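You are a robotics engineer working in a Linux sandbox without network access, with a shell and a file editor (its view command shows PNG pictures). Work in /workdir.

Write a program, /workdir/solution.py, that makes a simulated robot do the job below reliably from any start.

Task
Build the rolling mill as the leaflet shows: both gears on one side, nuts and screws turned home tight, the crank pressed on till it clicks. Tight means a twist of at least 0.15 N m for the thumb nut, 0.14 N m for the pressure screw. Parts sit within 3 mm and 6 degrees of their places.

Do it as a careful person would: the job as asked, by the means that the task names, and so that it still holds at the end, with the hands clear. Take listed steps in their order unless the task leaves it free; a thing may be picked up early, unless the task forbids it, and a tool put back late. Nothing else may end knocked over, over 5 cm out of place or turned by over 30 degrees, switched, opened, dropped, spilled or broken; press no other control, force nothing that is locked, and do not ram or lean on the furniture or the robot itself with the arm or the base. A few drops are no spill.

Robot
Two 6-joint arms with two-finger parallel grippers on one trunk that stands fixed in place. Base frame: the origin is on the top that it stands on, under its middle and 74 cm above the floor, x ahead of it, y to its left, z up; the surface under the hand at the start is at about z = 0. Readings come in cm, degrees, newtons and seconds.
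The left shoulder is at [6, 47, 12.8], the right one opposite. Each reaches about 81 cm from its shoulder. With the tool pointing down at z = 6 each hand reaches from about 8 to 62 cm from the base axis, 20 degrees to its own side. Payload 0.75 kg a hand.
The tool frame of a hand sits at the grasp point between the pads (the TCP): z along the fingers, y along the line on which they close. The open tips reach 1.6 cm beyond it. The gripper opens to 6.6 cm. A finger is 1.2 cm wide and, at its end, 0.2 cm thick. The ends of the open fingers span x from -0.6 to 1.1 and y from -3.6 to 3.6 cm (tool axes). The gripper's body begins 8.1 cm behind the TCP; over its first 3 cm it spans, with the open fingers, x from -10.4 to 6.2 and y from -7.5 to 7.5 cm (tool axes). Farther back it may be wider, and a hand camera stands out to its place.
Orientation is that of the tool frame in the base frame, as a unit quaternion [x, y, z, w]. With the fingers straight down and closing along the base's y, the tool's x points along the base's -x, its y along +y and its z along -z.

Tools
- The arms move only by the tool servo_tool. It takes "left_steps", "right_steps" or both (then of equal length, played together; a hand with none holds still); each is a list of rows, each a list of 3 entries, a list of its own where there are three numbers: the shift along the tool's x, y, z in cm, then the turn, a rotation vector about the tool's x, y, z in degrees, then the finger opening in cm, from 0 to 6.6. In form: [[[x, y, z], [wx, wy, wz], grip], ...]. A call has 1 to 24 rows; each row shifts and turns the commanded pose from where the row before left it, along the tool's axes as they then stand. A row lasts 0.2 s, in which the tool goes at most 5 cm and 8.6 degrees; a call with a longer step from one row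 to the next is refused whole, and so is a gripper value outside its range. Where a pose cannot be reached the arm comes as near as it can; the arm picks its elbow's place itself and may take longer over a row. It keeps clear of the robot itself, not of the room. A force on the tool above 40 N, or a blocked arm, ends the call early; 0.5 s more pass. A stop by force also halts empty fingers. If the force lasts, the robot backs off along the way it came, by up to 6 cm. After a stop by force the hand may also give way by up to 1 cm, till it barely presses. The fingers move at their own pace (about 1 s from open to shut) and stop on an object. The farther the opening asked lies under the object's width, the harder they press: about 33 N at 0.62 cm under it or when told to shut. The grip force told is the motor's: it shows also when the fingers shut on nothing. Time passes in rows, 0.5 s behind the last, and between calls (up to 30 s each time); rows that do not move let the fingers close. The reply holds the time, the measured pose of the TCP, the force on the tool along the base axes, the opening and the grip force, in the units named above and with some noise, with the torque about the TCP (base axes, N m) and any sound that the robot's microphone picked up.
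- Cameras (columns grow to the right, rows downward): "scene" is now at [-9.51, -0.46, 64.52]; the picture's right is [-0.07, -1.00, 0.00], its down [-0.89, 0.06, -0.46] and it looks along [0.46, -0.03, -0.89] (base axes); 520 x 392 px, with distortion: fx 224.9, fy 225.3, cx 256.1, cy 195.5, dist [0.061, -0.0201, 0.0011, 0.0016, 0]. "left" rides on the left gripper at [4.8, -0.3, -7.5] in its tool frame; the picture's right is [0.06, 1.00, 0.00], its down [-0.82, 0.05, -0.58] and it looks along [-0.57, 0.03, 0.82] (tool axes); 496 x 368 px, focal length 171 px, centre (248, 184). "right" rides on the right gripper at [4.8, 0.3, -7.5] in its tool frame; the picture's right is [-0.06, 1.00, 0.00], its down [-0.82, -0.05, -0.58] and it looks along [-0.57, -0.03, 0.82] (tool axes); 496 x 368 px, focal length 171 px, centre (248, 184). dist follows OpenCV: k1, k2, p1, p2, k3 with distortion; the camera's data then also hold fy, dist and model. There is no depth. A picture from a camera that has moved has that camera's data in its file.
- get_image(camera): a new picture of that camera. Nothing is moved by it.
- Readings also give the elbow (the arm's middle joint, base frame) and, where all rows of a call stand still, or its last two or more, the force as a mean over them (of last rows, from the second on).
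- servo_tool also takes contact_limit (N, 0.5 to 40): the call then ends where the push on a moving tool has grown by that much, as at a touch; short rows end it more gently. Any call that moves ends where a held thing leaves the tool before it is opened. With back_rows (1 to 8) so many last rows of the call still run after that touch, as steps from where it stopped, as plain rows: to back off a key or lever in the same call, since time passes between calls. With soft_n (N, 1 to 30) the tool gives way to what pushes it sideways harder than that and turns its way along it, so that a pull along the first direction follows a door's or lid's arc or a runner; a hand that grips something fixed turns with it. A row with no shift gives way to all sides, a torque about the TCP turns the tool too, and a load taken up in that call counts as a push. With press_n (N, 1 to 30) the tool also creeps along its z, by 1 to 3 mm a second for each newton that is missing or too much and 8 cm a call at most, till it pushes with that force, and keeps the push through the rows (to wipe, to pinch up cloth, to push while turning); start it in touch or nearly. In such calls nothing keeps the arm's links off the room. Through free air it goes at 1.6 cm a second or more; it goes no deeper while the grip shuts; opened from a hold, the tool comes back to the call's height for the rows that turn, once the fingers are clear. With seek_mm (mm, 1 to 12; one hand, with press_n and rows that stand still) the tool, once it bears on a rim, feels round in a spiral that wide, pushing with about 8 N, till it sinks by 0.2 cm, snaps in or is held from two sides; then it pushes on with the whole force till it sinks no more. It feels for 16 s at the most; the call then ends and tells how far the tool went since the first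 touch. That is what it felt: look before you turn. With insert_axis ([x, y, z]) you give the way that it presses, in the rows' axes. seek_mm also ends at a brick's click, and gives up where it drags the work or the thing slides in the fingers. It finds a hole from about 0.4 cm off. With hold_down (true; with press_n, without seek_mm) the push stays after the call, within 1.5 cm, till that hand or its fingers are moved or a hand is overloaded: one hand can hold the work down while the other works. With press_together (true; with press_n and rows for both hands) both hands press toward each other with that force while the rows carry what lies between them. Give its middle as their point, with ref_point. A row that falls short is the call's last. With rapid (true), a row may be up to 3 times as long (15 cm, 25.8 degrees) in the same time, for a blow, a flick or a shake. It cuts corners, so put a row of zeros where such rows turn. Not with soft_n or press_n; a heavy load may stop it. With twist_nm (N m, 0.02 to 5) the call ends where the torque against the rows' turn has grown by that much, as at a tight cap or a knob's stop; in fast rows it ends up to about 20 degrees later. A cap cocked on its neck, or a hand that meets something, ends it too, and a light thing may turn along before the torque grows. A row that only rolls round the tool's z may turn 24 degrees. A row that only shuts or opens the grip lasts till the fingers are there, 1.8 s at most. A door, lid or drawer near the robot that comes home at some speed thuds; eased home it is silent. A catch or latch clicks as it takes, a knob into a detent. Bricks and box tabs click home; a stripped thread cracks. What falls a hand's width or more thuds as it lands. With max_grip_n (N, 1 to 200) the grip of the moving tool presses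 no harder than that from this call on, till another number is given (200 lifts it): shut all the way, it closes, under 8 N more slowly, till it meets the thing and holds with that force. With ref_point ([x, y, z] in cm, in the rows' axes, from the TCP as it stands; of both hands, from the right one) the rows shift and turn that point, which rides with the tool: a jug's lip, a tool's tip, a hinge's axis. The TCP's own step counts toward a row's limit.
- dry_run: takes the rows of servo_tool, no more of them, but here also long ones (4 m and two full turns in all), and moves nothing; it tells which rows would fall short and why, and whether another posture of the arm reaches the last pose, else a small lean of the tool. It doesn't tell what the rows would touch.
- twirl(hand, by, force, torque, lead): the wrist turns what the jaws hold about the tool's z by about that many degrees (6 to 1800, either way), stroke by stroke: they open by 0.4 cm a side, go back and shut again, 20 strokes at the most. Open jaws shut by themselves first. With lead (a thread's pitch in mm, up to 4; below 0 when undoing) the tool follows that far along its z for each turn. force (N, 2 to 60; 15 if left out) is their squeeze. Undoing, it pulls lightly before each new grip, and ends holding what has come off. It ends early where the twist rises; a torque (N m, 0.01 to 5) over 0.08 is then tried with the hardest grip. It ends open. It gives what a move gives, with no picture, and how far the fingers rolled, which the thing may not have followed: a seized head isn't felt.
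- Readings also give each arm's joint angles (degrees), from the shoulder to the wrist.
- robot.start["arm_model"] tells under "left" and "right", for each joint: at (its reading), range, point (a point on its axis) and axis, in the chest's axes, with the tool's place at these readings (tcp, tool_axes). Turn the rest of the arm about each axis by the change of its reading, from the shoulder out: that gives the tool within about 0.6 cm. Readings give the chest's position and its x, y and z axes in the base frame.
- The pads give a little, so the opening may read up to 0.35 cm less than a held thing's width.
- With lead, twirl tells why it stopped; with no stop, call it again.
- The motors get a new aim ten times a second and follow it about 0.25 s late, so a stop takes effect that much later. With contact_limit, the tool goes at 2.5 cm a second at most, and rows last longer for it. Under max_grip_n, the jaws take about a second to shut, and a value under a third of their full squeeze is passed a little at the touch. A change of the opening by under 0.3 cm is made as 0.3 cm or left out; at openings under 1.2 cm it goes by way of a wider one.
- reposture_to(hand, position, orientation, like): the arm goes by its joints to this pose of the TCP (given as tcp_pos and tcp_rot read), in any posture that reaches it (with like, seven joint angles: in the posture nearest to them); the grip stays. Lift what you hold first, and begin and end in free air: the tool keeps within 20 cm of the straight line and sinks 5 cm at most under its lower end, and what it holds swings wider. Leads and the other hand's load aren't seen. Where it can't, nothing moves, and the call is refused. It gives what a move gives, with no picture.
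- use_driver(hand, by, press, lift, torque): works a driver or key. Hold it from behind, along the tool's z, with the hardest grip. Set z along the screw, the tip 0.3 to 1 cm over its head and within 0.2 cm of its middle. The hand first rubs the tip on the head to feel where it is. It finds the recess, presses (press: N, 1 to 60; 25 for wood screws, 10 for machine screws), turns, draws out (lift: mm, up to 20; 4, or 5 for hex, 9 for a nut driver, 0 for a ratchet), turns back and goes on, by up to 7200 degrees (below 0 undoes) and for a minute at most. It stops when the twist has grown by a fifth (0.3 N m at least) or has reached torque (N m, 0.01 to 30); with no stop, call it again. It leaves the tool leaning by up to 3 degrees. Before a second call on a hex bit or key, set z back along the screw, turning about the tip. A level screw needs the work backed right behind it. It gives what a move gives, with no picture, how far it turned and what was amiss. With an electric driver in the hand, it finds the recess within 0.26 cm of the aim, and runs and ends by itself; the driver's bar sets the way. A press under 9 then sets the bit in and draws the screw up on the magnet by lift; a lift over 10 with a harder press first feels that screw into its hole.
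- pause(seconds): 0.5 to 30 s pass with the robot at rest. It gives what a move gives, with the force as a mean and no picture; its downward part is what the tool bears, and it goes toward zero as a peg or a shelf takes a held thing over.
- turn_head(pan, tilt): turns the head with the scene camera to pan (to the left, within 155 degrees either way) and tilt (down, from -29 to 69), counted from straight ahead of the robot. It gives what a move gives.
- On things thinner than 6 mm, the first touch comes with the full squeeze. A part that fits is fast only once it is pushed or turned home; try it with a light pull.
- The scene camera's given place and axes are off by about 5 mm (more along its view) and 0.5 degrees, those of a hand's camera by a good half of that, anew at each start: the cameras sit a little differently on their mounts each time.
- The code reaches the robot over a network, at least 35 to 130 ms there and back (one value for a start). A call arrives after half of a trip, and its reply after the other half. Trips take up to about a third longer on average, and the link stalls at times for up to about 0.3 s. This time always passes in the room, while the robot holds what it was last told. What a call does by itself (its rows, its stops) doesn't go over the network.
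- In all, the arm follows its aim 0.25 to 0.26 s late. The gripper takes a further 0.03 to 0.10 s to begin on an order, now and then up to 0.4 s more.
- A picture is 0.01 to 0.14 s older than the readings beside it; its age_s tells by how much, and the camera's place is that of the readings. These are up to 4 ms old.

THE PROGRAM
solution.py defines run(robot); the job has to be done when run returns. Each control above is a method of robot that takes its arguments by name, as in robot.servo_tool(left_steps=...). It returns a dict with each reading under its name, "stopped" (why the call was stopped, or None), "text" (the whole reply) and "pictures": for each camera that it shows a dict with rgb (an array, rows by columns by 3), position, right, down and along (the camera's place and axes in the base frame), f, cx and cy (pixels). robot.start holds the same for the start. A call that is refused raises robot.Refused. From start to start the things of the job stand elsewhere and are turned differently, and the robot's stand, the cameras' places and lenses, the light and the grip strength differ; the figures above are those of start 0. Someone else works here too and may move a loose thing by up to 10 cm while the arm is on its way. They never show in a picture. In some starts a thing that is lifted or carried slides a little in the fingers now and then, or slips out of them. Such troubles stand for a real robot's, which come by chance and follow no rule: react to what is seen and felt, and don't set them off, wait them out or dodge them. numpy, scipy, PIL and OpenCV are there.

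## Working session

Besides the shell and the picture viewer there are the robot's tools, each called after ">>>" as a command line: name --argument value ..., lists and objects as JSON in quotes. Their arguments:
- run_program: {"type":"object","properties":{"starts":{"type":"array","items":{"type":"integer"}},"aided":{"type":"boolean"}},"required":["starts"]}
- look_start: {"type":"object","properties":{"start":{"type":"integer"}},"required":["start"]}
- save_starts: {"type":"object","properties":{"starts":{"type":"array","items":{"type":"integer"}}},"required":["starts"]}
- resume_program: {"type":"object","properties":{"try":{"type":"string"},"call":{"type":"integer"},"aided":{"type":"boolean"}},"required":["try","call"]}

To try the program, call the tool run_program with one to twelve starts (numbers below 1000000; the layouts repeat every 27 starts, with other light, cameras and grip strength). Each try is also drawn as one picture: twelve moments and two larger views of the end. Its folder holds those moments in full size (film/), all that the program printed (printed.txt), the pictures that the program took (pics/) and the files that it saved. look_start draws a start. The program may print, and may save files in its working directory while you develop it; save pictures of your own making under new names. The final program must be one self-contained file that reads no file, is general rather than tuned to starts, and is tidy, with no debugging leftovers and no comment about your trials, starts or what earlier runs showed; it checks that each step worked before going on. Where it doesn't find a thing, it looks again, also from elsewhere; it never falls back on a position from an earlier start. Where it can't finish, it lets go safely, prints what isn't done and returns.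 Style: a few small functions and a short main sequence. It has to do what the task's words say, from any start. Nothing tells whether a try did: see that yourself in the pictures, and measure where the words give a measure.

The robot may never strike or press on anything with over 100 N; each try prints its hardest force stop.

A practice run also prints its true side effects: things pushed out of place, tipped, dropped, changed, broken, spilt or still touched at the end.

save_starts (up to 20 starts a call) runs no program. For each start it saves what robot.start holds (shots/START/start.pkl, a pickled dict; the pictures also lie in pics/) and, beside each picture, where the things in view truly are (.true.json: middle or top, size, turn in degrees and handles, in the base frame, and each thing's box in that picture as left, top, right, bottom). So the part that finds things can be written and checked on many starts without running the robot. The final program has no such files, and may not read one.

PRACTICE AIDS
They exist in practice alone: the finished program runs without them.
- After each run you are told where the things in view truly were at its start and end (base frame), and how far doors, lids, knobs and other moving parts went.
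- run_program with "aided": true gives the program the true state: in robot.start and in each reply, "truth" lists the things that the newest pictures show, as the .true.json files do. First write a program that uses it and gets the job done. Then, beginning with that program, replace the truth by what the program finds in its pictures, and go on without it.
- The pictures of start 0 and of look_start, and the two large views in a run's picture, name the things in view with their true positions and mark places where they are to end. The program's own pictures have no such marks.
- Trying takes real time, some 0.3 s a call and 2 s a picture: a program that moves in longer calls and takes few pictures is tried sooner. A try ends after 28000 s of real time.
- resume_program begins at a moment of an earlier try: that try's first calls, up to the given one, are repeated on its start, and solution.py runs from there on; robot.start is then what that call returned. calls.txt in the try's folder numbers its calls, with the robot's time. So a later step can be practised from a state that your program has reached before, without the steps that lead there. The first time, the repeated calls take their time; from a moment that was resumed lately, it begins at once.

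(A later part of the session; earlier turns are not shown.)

```bash
cd /workdir && cat src/b_models.py src/c_vision.py
```

```text
# ---------------------------------------------------------------- the kit and the hand

def flanges(z0, z1):
    return mirrored(mirrored([box([1.555, 1.9], [1.07, 1.35], [z0, z1])], 1), 0)


def bearing_solids():
    groove = [(0, .92), (.39, 1.02), (.68, 1.31), (.78, 1.7)]
    wall = [(.78, 0), (1.555, 0), (1.555, 3.4), (1.03, 3.4), (.78, 3.1)]
    halves = [wall] + [[(p[0], 0), (q[0], 0), p, q] for p, q in zip(groove, groove[1:])]
    return mirrored([prism(h, [-1.35, 1.35], 1) for h in halves], 0) + flanges(0, 3.4)


def roller_solids(end):
    return [rod(1.7, [-2.9, 2.9], 1), rod(.75, [end, 6.08], 1, sides=14), rod(1.77, [6.08, 7.22], 1)]


def frame_solids():
    rounding = ((0, .35), (.1, .1), (.35, 0), (1.05, 0), (1.3, .1), (1.4, .35))
    plate = np.vstack([box([e - 7.5, 7.5 - e], [e - 6.6, 6.6 - e], [z]) for z, e in rounding])
    cheek = [box([-3.58, 3.58], [3.43, 5.37], [1.4, 7])] + mirrored([box([1.62, 3.58], [3.43, 5.37], [7, 15.6])], 0)
    pins = [rod(.3 if x * y < 0 else .25, [15.6, 17.8 if x * y < 0 else 16.6], 2, (x, y), 10)
            for x in (-2.6, 2.6) for y in (-4.4, 4.4)]
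    return [plate, box([-3, 3], [-3.43, 3.43], [1.4, 5.2])] + mirrored(cheek, 1) + pins


def roller_board_solids():
    cradles = [box([x + s * .85, x + s * 1.55], [3.6, 5.2], [.8, 3.2]) for x in (-8.5, -2) for s in (-1, 1)]
    return [box([-12, 12], [-9.5, 9.5], [0, .8])] + mirrored(cradles, 1)


def robot_solids():
    trunk = [rod(5, [0, 4]), rod(3.8, [4, 9]), np.vstack([rod(3, [9]), rod(3, [40], 2, (-6, 0))])]
    plate = move(shift(6, 47) @ turn(z=22.5), rod(10.6, [0, 1], sides=8))
    return trunk + mirrored([plate, rod([6.5, 6.5, 6], [1, 8, 16], 2, (6, 47), 12)], 1)


def bridge_solids():
    end = [box([-3.6, 3.6], [3.3, 5.5], [0, 1.4]), rod(.82, [1.4, 1.8], 2, (0, 4.4), 16)]
    return [box([-1.36, 1.36], [-3.3, 3.3], [0, 1.4])] + mirrored(end, 1)


TABLE, WOOD, BRONZE, BRASS, BLACK, PALE, RED, TEAL = range(8)
SHAPES = {
    'table': Shape([box([-7, 80], [-62, 62], [-3, 0])], TABLE, 20),
    'frame': Shape(frame_solids(), [TEAL] * 8 + [PALE] * 4, .3),
    'fittings board': Shape([box([-13, 13], [-10.5, 10.5], [0, .8])]
                            + [rod(1.2, [.8, 3], 2, (9.5, y), 12) for y in (.8, 7.2)], WOOD, .4),
    'roller board': Shape(roller_board_solids(), WOOD, .4),
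    'leaflet': Shape([prism([(-9.65, 0), (4.7, 26.5), (9.65, 0)], [-21, 21], 1)], PALE, .6),
    'robot': Shape(robot_solids(), BLACK, .5),
    'bearing': Shape(bearing_solids(), BRONZE, .15),
    'block': Shape([box([-1.555, 1.555], [-1.35, 1.35], [1, 2.2]), box([-.75, .75], [-1.35, 1.35], [0, 1])]
                   + flanges(1, 2.2), BLACK, .15),
    'drive roller': Shape(roller_solids(-6.17) + [rod(.56, [-7.7, -6.17], 1, sides=12)], [PALE, PALE, BLACK, PALE]),
    'top roller': Shape(roller_solids(-5.8), [PALE, PALE, BLACK]),
    'bridge': Shape(bridge_solids(), [TEAL] + [TEAL, BRASS] * 2),
    'nut': Shape([rod(.8, [0, .35], sides=16), rod(1.1, [.35, 1.41], sides=16)]
                 + [rod(.3, [z, z + .03], sides=8) for z in (-.03, 1.41)], BRASS, .15),
    'screw': Shape([rod([.3, .4, .4], [0, .1, 4.8], sides=12), rod(1.5, [4.8, 5.8]), rod(1.22, [5.8, 6])],
                   [PALE, PALE, RED], .15),
    'crank': Shape([rod(1.17, [0, 2.05]), box([1, 6.75], [-.73, .73], [1.13, 1.84]),
                    rod([.8, 1.17, 1.17, .8], [1.9, 2.2, 6.95, 7.25], 2, (6, 0), 16)], [BLACK, BLACK, RED]),
}
SHAPES['bridged frame'] = Shape(frame_solids() + [s + 15.6 * Z for s in bridge_solids()],
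                                [*SHAPES['frame'].colours, *SHAPES['bridge'].colours], .3)

FINGER = np.vstack([box([-.15, .88], [0, .06], [1.63]), box([-1.52, 1.67], [.38, 2.06], [-2.53])])
FINGER_ROOT = np.vstack([rod(1, [.38, 6], 1, (.9, -3.8), 12), box([-2.1], [.25, 6], [-3.2]),
                         box([-2.5, 1.9], [.2, 6], [-7])])


def fingers(opening, solids=(FINGER, FINGER_ROOT)):
    return mirrored([s + Y * opening / 2 for s in solids], 1)


@lru_cache(None)
def hand(opening):
    """What a hand can bump into things with: fingers, rail, two cameras and wrist."""
    root = box([-2.4, 2.8], [.4, 2.7], [-5.5, -8])
    finger = [np.vstack([FINGER, box([-.25, .95], [.22], [1.6])]), np.vstack([FINGER[4:], root])]
    body = [box([-2.7, 2.7], [-7.5, 7.5], [-7.7, -12]), box([2.7, 6.3], [-1.9, 1.9], [-7.3, -11]),
            box([-11.6, -2.7], [-2.3, 2.3], [-8.3, -14]), rod(4, [-12, -23], sides=8)]
    return Shape(fingers(opening, finger) + body, BLACK, .45)


def fingertips(opening):
    """The edges of the fingers that show clearly in their own hand's camera."""
    tips = Shape(fingers(opening, [FINGER]), BLACK, .1)
    x, y, z = tips.edges[:, 0].T
    tips.edges = tips.edges[(z > -2.2) & ~((x > .9) & (np.abs(y) < opening / 2 + .39) & (z < .9))]
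    return tips


# ---------------------------------------------------------------- pictures

# A small colour model: from a pixel's hue and brightness, against the table's, to the shares of the eight materials.
COLOUR_FEATURES = np.float32([
    [-.66, -1.02, .15, -2.14, -.24, 2.08, -.43, .54, -.76, -1.68],
    [-5.58, .26, -3.41, -2.01, -2.01, -2.85, .44, -3.97, -1.71, 1.7],
    [1.7, 4.19, -3.28, 1.7, 4.33, -2.11, 7.15, -4.34, -8.34, -.98],
    [.3, 2.56, -4, -1.13, -.14, -.8, -2.15, -2.46, -.17, -.78],
    [-.51, .3, -.3, .07, -.3, .31, .08, .46, .3, .28],
    [.12, .42, -.41, .18, .21, .03, -.2, 0, .2, -.36],
])
COLOUR_CLASSES = np.float32([
    [-2.5, 5, 3.4, -.5, -3.5, -1.7, -5.2, 2.1, -6.2, -3.9],
    [0, -2.7, -2.3, -.9, 1.2, 4.6, 2.3, -2.8, 1.6, 1.3],
    [-3.1, -1.7, -4.3, 1.4, .1, 1, -2.3, -3.8, -.1, 3.6],
    [-2.3, -4.9, -1.7, 1.3, -1.5, -2.5, -1.3, 1.9, 2.1, 1.6],
    [2.7, .6, 2.3, 1.7, -.1, 1.6, 4.6, -.2, 1.7, .7],
    [3.2, 1.9, 2.1, -4, 2.3, -.7, .7, .9, -.7, -1],
    [1.5, 1.3, -2.3, -.6, 4.6, -1, .9, -.4, -.8, -.7],
    [.5, .5, 2.9, 1.5, -3.1, -1.4, .3, 2.3, 2.4, -1.6],
])


def colour_shares(image, wood):
    """One layer for each material: how likely each pixel is to show it."""
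    r, g, b = np.float32(np.log(image + 4) - wood).reshape(-1, 3).T
    light = np.float32([1, 3 * (wood[0] - wood[2] - .4), 3 * (wood.mean() - 4.8)]) @ COLOUR_FEATURES[[0, 4, 5]]
    hidden = COLOUR_FEATURES[1:4].T @ [r - b, 2 * r - 3 * g + b, (r + g + b) / 3] + light[:, None]
    odds = np.exp(COLOUR_CLASSES @ np.tanh(hidden))
    return (odds / odds.sum(0)).reshape(8, *image.shape[:2])


def sample(image, uv):
    uv = np.asarray(uv, np.float32)
    values = cv2.remap(image, uv.reshape(len(uv), -1, 2), None, cv2.INTER_LINEAR)
    return values.reshape(uv.shape[:-1] + image.shape[2:])


class Picture:
    """A picture with its camera's pose T; `free` marks the pixels that the hand does not cover."""

    def __init__(self, data):
        R = Rotation.from_matrix(np.c_[data['right'], data['down'], data['along']]).as_matrix()
        self.T, self.rgb = pose(data['position'], R), data['rgb']
        self.f = np.array([data['f'], data.get('fy', data['f'])])
        self.c = np.array([data['cx'], data['cy']]) - .5
        self.dist = np.array(data.get('dist', np.zeros(5)), float)
        self.smooth = cv2.GaussianBlur(self.rgb.astype(np.float32), (0, 0), .6)
        self.free = np.ones(self.rgb.shape[:2], np.uint8)
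        self.shares = None

    def wood_tone(self):
        """The colour of the lit table top in front of the leaflet, against which all other colours are judged."""
        uv = self.project(np.mgrid[0:32:.5, -55:55:.5, :1].reshape(3, -1).T)[:, None]
        tone = np.log(sample(self.smooth, uv)[sample(self.free, uv) > 0] + 4)
        tone = tone[np.abs(tone[:, 0] - tone[:, 2] - .65) < .55]
        return np.median(tone[tone.mean(1) > np.percentile(tone.mean(1), 70)], 0)

    def read_colours(self, wood):
        """Nothing can be told of black parts in front of the black robot."""
        self.shares = colour_shares(self.smooth, wood)
        self.shares[BLACK, self.silhouette(SHAPES['robot'].solids, pose()) > 0] = .5

    def project(self, points):
        p = (points - self.T[:3, 3]) @ self.T[:3, :3]
        xy = p[:, :2] / np.maximum(p[:, 2:], .1)
        if self.dist.any():
            k1, k2, p1, p2, _ = self.dist
            r = np.minimum((xy ** 2).sum(1, keepdims=True), 4)
            xy = xy * (1 + r * (k1 + r * k2) + 2 * xy @ [[p2], [p1]]) + r * [p2, p1]
        return xy * self.f + self.c

    def sees(self, points):
        return sample(self.free, self.project(points)[:, None])[:, 0] > 0

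    def paint(self, shape, T):
        """The shape's colour at each pixel of a window round it (-1 beside it), and the window's corner."""
        points = move(T, shape.corners)
        uv = self.project(points).clip(-400, 900)
        corner, cuts = np.floor(uv.min(0)) - 4, np.cumsum([0] + [len(s) for s in shape.solids])
        window = np.full((np.ceil(uv.max(0)) - corner + 5).astype(int)[::-1], -1, np.int16)
        pixels = np.round((uv - corner) * 8).astype(np.int32)
        for k in np.argsort(-np.add.reduceat(norm(points - self.T[:3, 3]), cuts[:-1]) / np.diff(cuts)):
            cv2.fillConvexPoly(window, cv2.convexHull(pixels[cuts[k]:cuts[k + 1]]), int(shape.colours[k]), shift=3)
        return window, corner

    def silhouette(self, solids, T):
        mask = np.zeros_like(self.free)
        for corners in solids:
            points = move(T, corners)
            if ((points - self.T[:3, 3]) @ self.T[:3, 2]).max() > .3:
                uv = np.round(self.project(points).clip(-3000, 3000) * 8).astype(np.int32)
                cv2.fillConvexPoly(mask, cv2.convexHull(uv), 1, shift=3)
        return mask

    def crop(self, corner, size, colours):
        """A window of the free pixels and of these colours' shares."""
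        return [cv2.warpAffine(layer, np.c_[np.eye(2), -corner], tuple(map(int, size[::-1])), flags=cv2.INTER_NEAREST)
                for layer in [self.free] + [self.shares[colour] for colour in colours]]

    def votes(self, shape, T, offsets):
        """For each offset of the shape: the pixels in it that have its colour, less those that have not."""
        window, corner = self.paint(shape, T)
        centre = move(T, shape.centre)
        shifts = self.project(centre + offsets) - self.project(centre[None])
        r = min(int(np.abs(shifts).max()) + 1, 80)
        free, *shares = self.crop(corner - r, np.add(window.shape, 2 * r), set(shape.colours))
        total = sum(cv2.matchTemplate((2 * share - 1) * free, np.float32(window == colour), cv2.TM_CCORR)
                    for colour, share in zip(set(shape.colours), shares))
        return sample(total, shifts[:, None] + r)[:, 0]

    def outline(self, shape, T, others=()):
        """The shape's visible edge points, their pixels, their outward normals there and which are rims."""
        eye = self.T[:3, 3]
        edges, rim = shape.seen_from(move(inv(T), eye))
        if not len(edges):
            return np.zeros((0, 3)), np.zeros((0, 2)), np.zeros((0, 2)), rim
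        p, t, n1, n2 = edges.transpose(1, 0, 2)
        uv, along, out = (self.project(move(T, p + .05 * d)) for d in (0, t, n1 + n2))
        normals = unit(along - uv) @ [[0, 1], [-1, 0]]
        normals *= np.where((normals * (out - uv)).sum(1) < 0, -1, 1)[:, None]
        depth = (move(T, p) - eye) @ self.T[:3, 2]
        ok = (depth > 1) & (norm(along - uv) * depth > .01 * self.f[0]) & self.sees(move(T, p))
        for other in others:
            ok &= ~other.shape.hides(move(inv(other.T), eye), move(inv(other.T) @ T, p))
        return p[ok], uv[ok], normals[ok], rim[ok]

    def nearest_edges(self, uv, normals, rim, colours, reach):
        """How far along each normal the nearest step in the picture lies, and how clear it is (0 to 1)."""
        r = max(2.5 * reach, 2)
        d = np.arange(-r - 1.5, r + 1.51, .5)
        lines = uv[:, None] + d[:, None] * normals[:, None]
        side = (normals @ [[0, 1], [-1, 0]])[:, None]
        profile = sum(sample(self.smooth, lines + k * side) for k in (-1, 0, 1)) / 3
        g = norm(profile[:, 3:-1] - profile[:, 1:-3]) * (sample(self.free, lines[:, 2:-2]) > 0)
        before, here, after = g[:, :-2], g[:, 1:-1], g[:, 2:]
        clear = (here >= after) * (here > before) * here ** 2 / (here ** 2 + 25)
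        weight = np.exp(-.3 * (d[3:-3] / reach) ** 2)
        if self.shares is not None:
            own = sum(sample(self.shares[colour], lines) for colour in set(colours))
            weight = weight * (1 + 3 * rim[:, None] * (own[:, :-6] - own[:, 6:]).clip(-.2, 1))
        k = np.arange(len(uv)), (clear * weight).argmax(1)
        fine = .25 * (before - after)[k] / np.minimum((before - 2 * here + after)[k], -1e-6)
        return d[3:-3][k[1]] + fine.clip(-.5, .5), clear[k]


Fit = namedtuple('Fit', 'T match evidence')  # match: the share of rims found; evidence: edges found, less those missed


def edge_equations(picture, shape, T, P, reach, others):
    """For each edge point in sight: its move in pixels for a twist about T @ P, its gap, clearness and kind."""
    p, uv, normals, rim = picture.outline(shape, T, others)
    if not len(p):
        return np.zeros((0, 6)), np.zeros(0), np.zeros(0), rim[:0]
    C, p = inv(picture.T) @ T @ P, move(inv(P), p)
    seen = move(C, p)
    a = normals * picture.f / seen[:, 2:]
    G = np.c_[a, -(a * seen[:, :2]).sum(1) / seen[:, 2]] @ C[:3, :3]
    return np.c_[G, np.cross(p, G)], *picture.nearest_edges(uv, normals, rim, shape.colours, reach), rim


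def fit(pictures, shape, T, spread=(2, 2, 2, .15, .15, .15), reaches=(4, 3, 2, 1.5, 1, 1), others=(), pivot=None):
    """Moves the shape from about T onto the pictures' edges. Its shift and turn spread along the pivot's axes."""
    T = twist(untwist(T))  # keeps rounding errors from growing over many fits
    P = inv(T) @ (pose(move(T, shape.centre)) if pivot is None else twist(untwist(pivot)))
    start, prior = T @ P, np.diag(1 / np.square(spread))
    for reach in reaches:
        rows = [edge_equations(picture, shape, T, P, reach, others) for picture in pictures]
        if sum(row[3].sum() for row in rows) < 10:
            return Fit(T, 0, 0)
        J, gap, clear, rim = map(np.concatenate, zip(*rows))
        off, step = untwist(inv(start) @ T @ P), np.zeros(6)
        for _ in range(4):
            weight = clear / (reach ** 2 + ((gap - J @ step) / .4) ** 2)
            step = np.linalg.solve(J.T @ (J * weight[:, None]) + prior, J.T @ (weight * gap) - prior @ off)
        T = T @ P @ twist(step) @ inv(P)
    miss = np.abs(gap - J @ step)
    return Fit(T, np.mean((clear * (miss < .7))[rim]), np.sum(clear * (miss < 1) - .25) / (shape.girth * len(pictures)))


def contrast(pictures, shape, T):
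    """How much more of the shape's colours there is in its outline than round it, up to 1."""
    sums = np.zeros((2, 2))
    for picture in pictures:
        window, corner = picture.paint(shape, T)
        free, *shares = picture.crop(corner, window.shape, set(shape.colours))
        near, far = (cv2.dilate(np.uint8(window >= 0), np.ones((k, k), np.uint8)) for k in (3, 9))
        own = sum(share * (window == colour) for colour, share in zip(set(shape.colours), shares))
        sums += [[(mask * free * values).sum(), (mask * free).sum()]
                 for mask, values in ((window >= 0, own), (far - near, sum(shares)))]
    return np.subtract(*(sums[:, 0] / (sums[:, 1] + 1)))


def score(pictures, shape, found):
    return (found.evidence + contrast(pictures, shape, found.T)) / 2


def best_pose(pictures, shape, guesses, offsets, keep=4, **options):
    """Tries each guess with each offset by its colours and fits the best of them. Gives pose and score."""
    votes = np.array([sum(picture.votes(shape, T, offsets) for picture in pictures) for T in guesses])
    fits = [fit(pictures, shape, pose(offsets[votes[k].argmax()]) @ guesses[k], **options)
            for k in np.argsort(-votes.max(1))[:keep]]
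    return max(((f.T, score(pictures, shape, f)) for f in fits), key=lambda found: found[1])


def colour_spots(pictures, colours, size, grid, known):
    """The places in a grid that most pictures show in these colours, the likeliest first, besides the known solids."""
    points, total, weights = grid.reshape(-1, 3), 0, 0
    for picture in pictures:
        uv = picture.project(points).reshape(len(grid), -1, 2)
        explained = picture.silhouette(known, pose())
        weight = sample(picture.free * (1 - cv2.dilate(explained, np.ones((5, 5), np.uint8))), uv).ravel()
        weight = weight / np.maximum(norm(points - picture.T[:3, 3]), 20) ** 3
        total, weights = total + weight * sample(picture.shares[colours].sum(0), uv).ravel(), weights + weight
    value = (total / (weights + .3 * 20. ** -3)) ** 2
    value = ndimage.gaussian_filter(value.reshape(grid.shape[:3]), size / norm(points[1] - points[0]), mode='constant')
    peaks = np.flatnonzero((value == ndimage.maximum_filter(value, 5)) & (value > .08))
    return points[peaks[np.argsort(-value.ravel()[peaks])]]
```

```bash
cd /workdir && cat src/h_skills.py src/i_fasten.py
```

```text
# ---------------------------------------------------------------- handling parts

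# Where to aim beside a place, one after the other, while a part does not go in.
SEARCH = [(0, 0), (0, 0), (.11, 0), (-.11, 0), (0, .08), (0, -.08), (.22, 0), (-.22, 0), (.35, 0), (-.35, 0)]


def approach(bench, arm, tool, opening):
    """Brings the opened hand to just before a pose, which counts as a miss till the fingers have got something."""
    arm.misses.append(tool)
    arm.grip = min(opening, OPEN)
    bench.travel(arm, tool @ shift(z=-5))


def close_in(arm, tool):
    """Brings the open fingers to a pose and shuts them. Gives their opening."""
    for back, step in ((3, 1.5), (1.5, 1), (0, .7)):
        arm.go(tool @ shift(z=-back), step=step)
    arm.set_grip(0, max_grip_n=200)
    return arm.opening


def pick(bench, carry, thing, pictures):
    """Takes a loose part, after a last look at it from just before the fingers."""
    arm, grip, alike = carry.arm, carry.grip, inv(thing.T) @ carry.start.T
    if pictures[0].side != arm.side:
        pictures = bench.close_views(arm, thing)
        thing.T = fit(pictures, thing.shape, thing.T, (.4, .4, .3, 1e-4, 1e-4, .02), WIDE).T
    approach(bench, arm, thing.T @ alike @ grip.G, carry.start.opening)
    picture = arm.look()
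    thing.T = fit([picture] * 3 + pictures, thing.shape, thing.T, (.2, .2, .1, 1e-4, 1e-4, .02), NARROW).T
    bench.loose.remove(thing)
    if contrast([picture], thing.shape, thing.T) < .1:
        raise Trouble(f'the {thing.kind} is not where it was')
    tool = thing.T @ alike @ grip.G
    close_in(arm, tool)
    arm.load, arm.width = Thing(thing.kind, squared(inv(arm.tool) @ thing.T @ alike, grip)), grip.width
    if not arm.holds(grip.width):
        let_go(arm, carry.start.opening)
        raise Trouble(f'the fingers miss the {thing.kind}')
    arm.misses.clear()
    arm.go(shift(z=1.5) @ tool, step=.6, learn=0)
    arm.go(shift(z=4) @ tool, step=1)
    measure_load(arm, arm.look())
    draw_inward(bench, arm)


def draw_inward(bench, arm):
    """A part from the table's rear is carried low toward its middle, not high along its edge."""
    room, tool = bench.room(arm), arm.tool
    for up, out in product((2, 4, 6), (0, 5, 10)) if tool[0, 3] < 14 else ():
        T = shift(20 - tool[0, 3], out * np.sign(tool[1, 3]), up) @ tool
        if room.arm_gap(arm, arm.joints_for(T), arm.opening, arm.load) > 1.3:
            return bench.travel(arm, T)


def squared(G, grip):
    """The pose G of a part in the hand, after the pads have centred and squared it."""
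    d = untwist(pose(-PAD) @ G @ grip.G @ pose(PAD)) * [1, 0, 1, 0, 1, 0]
    return pose(PAD) @ twist(d) @ pose(-PAD) @ inv(grip.G)


def measure_load(arm, picture):
    """Finds how the part lies in the fingers and tells whether it shows so. It has slid only on clear evidence."""
    load, pads = arm.load, picture.tool @ pose(PAD)
    T = picture.tool @ load.T
    sway = {'screw': .03, 'crank': .01}.get(load.kind, 1e-4)
    same = fit([picture], load.shape, T, (.1, .1, .05, sway, sway, sway), NARROW, pivot=pads)
    slides = [*RNG.normal(0, (.3, .4, 7), (24, 3)), *RNG.normal(0, (.3, .4, 30), (24 * (same.match < .4), 3))]
    slides = [pads @ shift(x, 0, z) @ turn(y=a) @ inv(pads) @ T for x, z, a in slides]
    slid = [fit([picture], load.shape, S, (.4, .1, .4, sway, .1, sway), WIDE, pivot=pads) for S in slides]
    best = max([same] + slid,
               key=lambda f: f.match + f.evidence + contrast([picture], load.shape, f.T) + .25 * (f is same))
    load.T = inv(picture.tool) @ best.T
    return best.match + best.evidence > .5


def let_go(arm, opening, back=5):
    tool = arm.tool
    arm.set_grip(opening)
    arm.load = None
    arm.go(tool @ shift(z=-2), step=.7, learn=0)
    arm.go(tool @ shift(z=-back), step=1.5)


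def put_down(bench, arm, T):
    """Sets the held part on the table in the pose T."""
    bench.travel(arm, shift(z=3) @ T @ inv(arm.load.T))
    measure_load(arm, arm.look())
    thing, tool, room = Thing(arm.load.kind, T), T @ inv(arm.load.T), bench.room(arm)
    if min(room.arm_gap(arm, arm.joints_for(tool @ shift(z=-back)), arm.width + 1.4) for back in (0, 5)) < -.5:
        raise Trouble(f'the {thing.kind} has turned in the fingers')
    arm.go(shift(z=1.2) @ tool, step=1)
    arm.go(shift(z=-.2) @ tool, step=.4, learn=0)
    bench.loose.append(thing)
    let_go(arm, arm.width + 1.4)
    return thing


def set_aside(bench, arm):
    """Lowers the load onto a free spot of the table, each time elsewhere: tilted as it is, or with the hand upright."""
    room, load, opening = bench.room(arm), arm.load, arm.opening + 1.4
    yaws, near = RNG.permutation([0, 45, -45, 90, -90]), [29, RNG.uniform(5, 25) * arm.sign, 0]
    tilts = [pose(R=(tool @ load.T)[:3, :3]) for tool in (arm.tool, down(0, 0, 0))]
    for T in chain(*(free_places(load.shape, [turn(z=yaw) @ R for yaw in yaws], room, near) for R in tilts)):
        lowest = move(T @ inv(load.T), hand(round(opening, 1)).corners)[:, 2].min()
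        tool = shift(z=.3 - np.clip(lowest, -2, 0)) @ T @ inv(load.T)
        if Site(load.kind, T, 3 * Z, room).clearance(arm, tool, opening) > .1:
            bench.travel(arm, shift(z=4) @ tool)
            arm.go(tool, step=.6, learn=0, contact_limit=20)
            bench.loose.append(Thing(load.kind, T))
            return let_go(arm, opening)
    raise Trouble(f'there is no room for the {load.kind}')


def source_site(bench, part):
    return Site(part.kind, part.T, 3 * Z, bench.room(without=part), spares=(1.4, .7), least=-.15)


def clear_out(bench, part):
    """Takes a part that offers no proper grip in any way that the fingers fit round it, and lays it in the open."""
    site, corners, ways = source_site(bench, part), move(part.T, part.shape.corners), []
    middle = np.r_[part.centre[:2], corners[:, 2].min() + 1.2]
    for arm, heading, lean in product(bench.arms, range(0, 360, 10), range(-60, 61, 10)):
        across = (corners - middle) @ down(0, 0, 0, heading)[:3, 1]
        tool = down(*middle, heading, lean) @ shift(y=(across.min() + across.max()) / 2) @ pose(-PAD)
        opening = min(np.ptp(across) + .8, OPEN)
        gap = min(site.clearance(arm, tool, opening), Room([part]).gap(hand(round(opening, 1)), tool), .35)
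        ways.append((gap - (lean / 100) ** 2 - opening / 10 - .2 * arm.missed(tool), gap, arm, tool, opening))
    _, gap, arm, tool, opening = max(ways, key=lambda way: way[0])
    if gap < site.least:
        raise Trouble(f'no hand can get at the {part.kind}')
    bench.take_turn(arm)
    approach(bench, arm, tool, opening)
    bench.loose.remove(part)
    arm.width = close_in(arm, tool) + .1
    if arm.width < .5:
        raise Trouble(f'the fingers miss the {part.kind}')
    arm.misses.clear()
    arm.load = Thing(part.kind, inv(tool) @ part.T)
    arm.go(shift(z=4) @ tool, step=.7, learn=0)
    draw_inward(bench, arm)
    set_aside(bench, arm)


def goal_site(bench, step):
    """The site in the frame where a step's part is let go."""
    way = bench.frame.T[:3, :3] @ unit(step.out)
    needs = dict(spares=[0], back=2, alike=spins(Z, 5)) if step.kind == 'crank' else dict(spares=[.8])
    site = Site(step.kind, pose(way * step.rest) @ bench.frame.T @ step.place, way * (norm(step.out) - step.rest + 2),
                bench.room(), care=4 if step.kind == 'nut' else 2, **needs)
    site.costs[[not grip.fitting for grip in grips(step.kind)]] = np.inf
    return site


def fetch(bench, step):
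    """Gets a part into a hand that can take it to its place, if need be by way of stopovers. Gives the last carry."""
    goal, parts = goal_site(bench, step), []
    for _ in range(6):
        parts = parts or bench.search(step.kind)
        carries = {part: plan_carry(bench.arms, source_site(bench, part), goal, 4) for part in parts}
        part = min(parts, key=lambda p: (carries[p].cost, norm(p.centre - goal.T[:3, 3]) - 20 * p.T[2, 2]))
        pictures = bench.examine(carries[part].arm or bench.arm_near(part.centre), part)
        source = source_site(bench, part)
        direct = plan_carry(bench.arms, source, goal, 60)
        stopover = plan_stopover(bench.arms, source, goal, direct.cost - 1.5) if direct.cost > 3 else Carry(0)
        if stopover.arm:
            pick(bench, stopover, part, pictures)
            parts = [put_down(bench, stopover.arm, stopover.end.T)]
        elif direct.arm:
            pick(bench, direct, part, pictures)
            return direct
        else:
            clear_out(bench, part)
            parts = []
    raise Trouble(f'no hand can bring the {step.kind} to its place')


def sight(bench, arm, step, picture):
    """Measures how the part lies in the fingers. Gives the picture and where the frame stands as this hand sees it."""
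    frame = Thing('bridged frame' if step.kind in ('nut', 'screw', 'crank') else 'frame', bench.frame.T)
    others = bench.built()
    if arm.load:
        if not measure_load(arm, picture):
            raise Trouble(f'the {step.kind} has slid in the fingers')
        others.append(Thing(arm.load.kind, picture.tool @ arm.load.T))
    top = frame.T @ shift(z=15)
    same = fit([picture], frame.shape, frame.T, (.15, .15, .05, .003, .003, .01), others=others, pivot=top)
    moved = refind(frame, [picture], (1, 1, 0), spread=LEVEL, others=others)
    if moved.match > max(same.match + .2, .55) and moved.evidence > same.evidence:
        bench.frame.T, same = moved.T, moved
    if same.match < .4:
        raise Trouble('the frame is not where it was')
    return picture, same.T


class Guide:
    """Leads a held part along its way into the frame. Heights count from its place along that way."""

    def __init__(self, bench, step, carry):
        self.bench, self.step, self.arm, self.grip = bench, step, carry.arm, carry.grip
        self.out, self.entry, self.frame, self.aside = unit(step.out), norm(step.out), bench.frame.T, np.zeros(3)
        self.place = step.place @ inv(goal_site(bench, step).T) @ carry.end.T

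    def tool(self, height, spin=0):
        return self.frame @ pose(self.out * height + self.aside) @ self.place @ turn(z=-spin) @ inv(self.arm.load.T)

    def height(self):
        return ((inv(self.frame) @ self.arm.tool @ self.arm.load.T)[:3, 3] - self.place[:3, 3]) @ self.out

    def aim(self, aside):
        """Measures the part and the frame anew, and brings the part just over its opening."""
        self.aside = aside
        self.arm.go(self.tool(self.entry + 1), step=1)
        _, self.frame = sight(self.bench, self.arm, self.step, self.arm.look())
        if np.degrees(norm(untwist(self.grip.G @ self.arm.load.T)[3:])) > 6:
            raise Trouble(f'the {self.step.kind} has turned in the fingers')
        self.arm.aim_at(self.tool(self.entry + .25), -self.frame[:3, :3] @ self.out)

    def enters(self):
        """Tells whether a light push takes the part in. A nut gets a short turn, and a light pull tries its thread."""
        for depth in (.15, .8):
            self.arm.go(self.tool(self.entry - depth), step=.4, learn=0)
        if self.height() < self.entry - .35:
            return True
        spin = 20 if self.step.kind == 'nut' else 0
        if spin:
            self.arm.go(self.tool(self.entry - .8, spin), step=1, learn=0)
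        self.arm.go(self.tool(self.entry + .9, spin), step=1, learn=0)
        return spin > 0 and (self.arm.push(Z) > 10 or self.height() < self.entry)

    def lower(self):
        for height in np.arange(self.step.rest - .1, self.entry - .8, 2)[::-1]:
            self.arm.go(self.tool(height), step=.7, learn=0, contact_limit=20)
            if self.height() > height + .8:
                self.arm.go(self.tool(self.entry + 1), step=1, learn=0)
                raise Trouble(f'the {self.step.kind} sticks')


def insert(bench, step, carry):
    """Brings the held part into its place, aiming anew where it lands on a rim. Gives the tool's pose at home."""
    arm, guide, room = carry.arm, Guide(bench, step, carry), bench.room()
    above = [guide.tool(guide.entry + h) for h in range(2, 7)]
    bench.travel(arm, max(above, key=lambda T: min(1, room.arm_gap(arm, arm.joints_for(T), arm.width, arm.load))))
    surest = guide.place[:3, 0] if step.kind == 'crank' else (guide.place @ inv(arm.load.T))[:3, 1]
    for aside in SEARCH:
        guide.aim(axes((0, 0, 0), step.out, surest)[:3, :2] @ aside)
        if guide.enters():
            guide.lower()
            return guide.tool(0)
    raise Trouble(f'the {step.kind} does not go in')


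# ---------------------------------------------------------------- checking and fastening

def seat(bench, step, sights):
    """How far out of its place a part stands in these sights, and how clearly it shows."""
    frame, shape, out = bench.frame, SHAPES[step.kind], unit(step.out)
    for picture, seen in sights:
        picture.T = frame.T @ inv(seen) @ picture.T
    pictures, along = [picture for picture, _ in sights], frame.T @ axes(step.place[:3, 3], out, X)
    guesses = [frame.T @ pose(out * h) @ step.place for h in np.arange(0, norm(step.out), .4)]
    T, _ = best_pose(pictures, shape, guesses, np.zeros((1, 3)), len(guesses), spread=(.05, .05, .3, 1e-4, 1e-4, 1e-4),
                     others=[frame] + bench.built()[:-1], pivot=along)
    return (inv(along) @ T)[2, 3], contrast(pictures, shape, T)


def inspect(bench, step):
    """Looks at a place from the side and from above. Tells whether the part is in it."""
    arm = bench.arm_near((bench.frame.T @ step.place)[:3, 3])
    arm.grip = OPEN
    sights = [sight(bench, arm, step, picture) for picture in bench.views(arm, bench.frame_views(arm)[1:4])]
    if not sights:
        raise Trouble(f'the {arm.side} hand cannot get a look at the {step.kind}')
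    height, clearness = seat(bench, step, sights)
    return clearness > .2 and height < step.rest + .35


KNOBS = {'nut': (2.2, 2.35), 'screw': (3., 6.5)}  # the knob's width and the tool's height over the part's place
TIGHT = .25  # N m: the twist that is asked for, plus the wrist's own friction, which shows in the reading


def regrip(bench, arm, step, roll, offset=(0, 0, 0)):
    """Opens, rolls the wrist back and shuts on the knob. Gives the part's height."""
    width, up = KNOBS[step.kind]
    arm.set_grip(width + 1.6)
    arm.roll(roll - np.degrees(arm.goal[5]))
    picture, frame = sight(bench, arm, step, arm.look())
    tool = axes(move(frame @ step.place, up * Z), -Z, arm.tool[:3, 1]) @ pose(offset)
    if norm(arm.offset(tool) * [1, 1, .6]) > .15:
        arm.aim_at(tool, -Z, .07)
    arm.set_grip(0, max_grip_n=200)
    if not arm.holds(width):
        raise Trouble(f'the {step.kind} is not between the fingers')
    return seat(bench, step, [(picture, frame)])[0]


def snug(bench, arm, step):
    """A short stroke with the knob deep in the pads. Gives the highest twist."""
    across = bench.frame.T @ down(*step.place[:3, 3], heading=12)
    regrip(bench, arm, step, np.degrees(arm.joints_for(across)[5]), (-PAD[0], 0, .35))
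    slack, highest = arm.twist(), 0
    for _ in range(14):
        if highest < TIGHT + .1:
            arm.roll(2.5)
            highest = max(highest, arm.twist() - slack)
    return highest


def screw_home(bench, step):
    """Turns a nut or screw down, stroke by stroke, and pulls it tight."""
    (width, up), place = KNOBS[step.kind], (bench.frame.T @ step.place)[:3, 3]
    arm = bench.arm_near(place)
    arm.grip = width + 1.6
    bench.take_turn(arm)
    bench.travel(arm, down(*place + (up + 3) * Z, -arm.sign * 60))
    for _ in range(12):
        height = regrip(bench, arm, step, -165)
        if not arm.roll(330, 14, twist_nm=.15) and height < .35:
            break
    else:
        raise Trouble(f'the {step.kind} does not come home')
    twists = [snug(bench, arm, step)]
    while len(twists) < 3 and max(twists) < TIGHT + .05:
        twists.append(snug(bench, arm, step))
    let_go(arm, width + 1.6)
    if max(twists) < TIGHT:
        raise Trouble(f'the {step.kind} is not tight')


def set_fingertips(bench, arm, point, way):
    """Brings the shut fingertips up to a point, leaning so as to push along `way`. Gives that pose."""
    poses = [axes(point - .45 * way, slope * way - Z, side * np.cross(way, Z)) @ pose(-TIP)
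             for slope in (.7, 1, .5) for side in (1, -1)]
    room = bench.room(arm)
    tool = max(poses, key=lambda T: min(1.5, room.arm_gap(arm, arm.joints_for(pose(-2 * way) @ T), 0)))
    arm.grip = 0
    bench.travel(arm, pose(-3 * way) @ tool)
    arm.go(pose(-1.5 * way) @ tool, step=.7)
    arm.go(pose(-.6 * way) @ tool, step=.4)
    return tool


def press_home(bench, holder, home):
    """One hand presses the crank on while the other backs the shaft's far end. Tells whether it clicks."""
    backer, way = next(arm for arm in bench.arms if arm is not holder), bench.frame.T[:3, 1]
    ways = {backer: -way, holder: way}
    tools = {backer: set_fingertips(bench, backer, move(bench.frame.T, (0, 7.3, 8.65)), -way), holder: home}
    leads = {backer: .6 * way, holder: 0 * way}  # how far each hand's command lies beyond its pose
    shaft, rocking = bench.frame.T @ shift(z=8.65), cycle([3, 6, 9, 6, 3, 0])
    for _ in range(80):
        arm = backer if backer.offset(tools[backer]) @ way > 0 else holder
        push = arm.push(ways[arm])
        if arm is holder and push > 24:
            tools[holder] = shaft @ turn(y=next(rocking)) @ inv(shaft) @ home
        astray = np.cross(way, np.cross(arm.offset(tools[arm]), way))
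        leads[arm] += .15 * (push < 34) * ways[arm] - np.clip(.5 * astray, -.15, .15)
        stopped = not arm.go(pose(leads[arm]) @ tools[arm], learn=0)
        for each in bench.arms:
            each.note(arm.reply)
        if holder.clicked or stopped:
            break
    for share, back in ((.5, 0), (0, .4)):
        for arm in (holder, backer):
            arm.go(pose(share * leads[arm] - back * ways[arm]) @ tools[arm], step=.7, learn=0)
    for arm in [backer] if holder.clicked else bench.arms:
        arm.go(pose(-3 * ways[arm]) @ tools[arm], step=.7, learn=0)
    return holder.clicked
```

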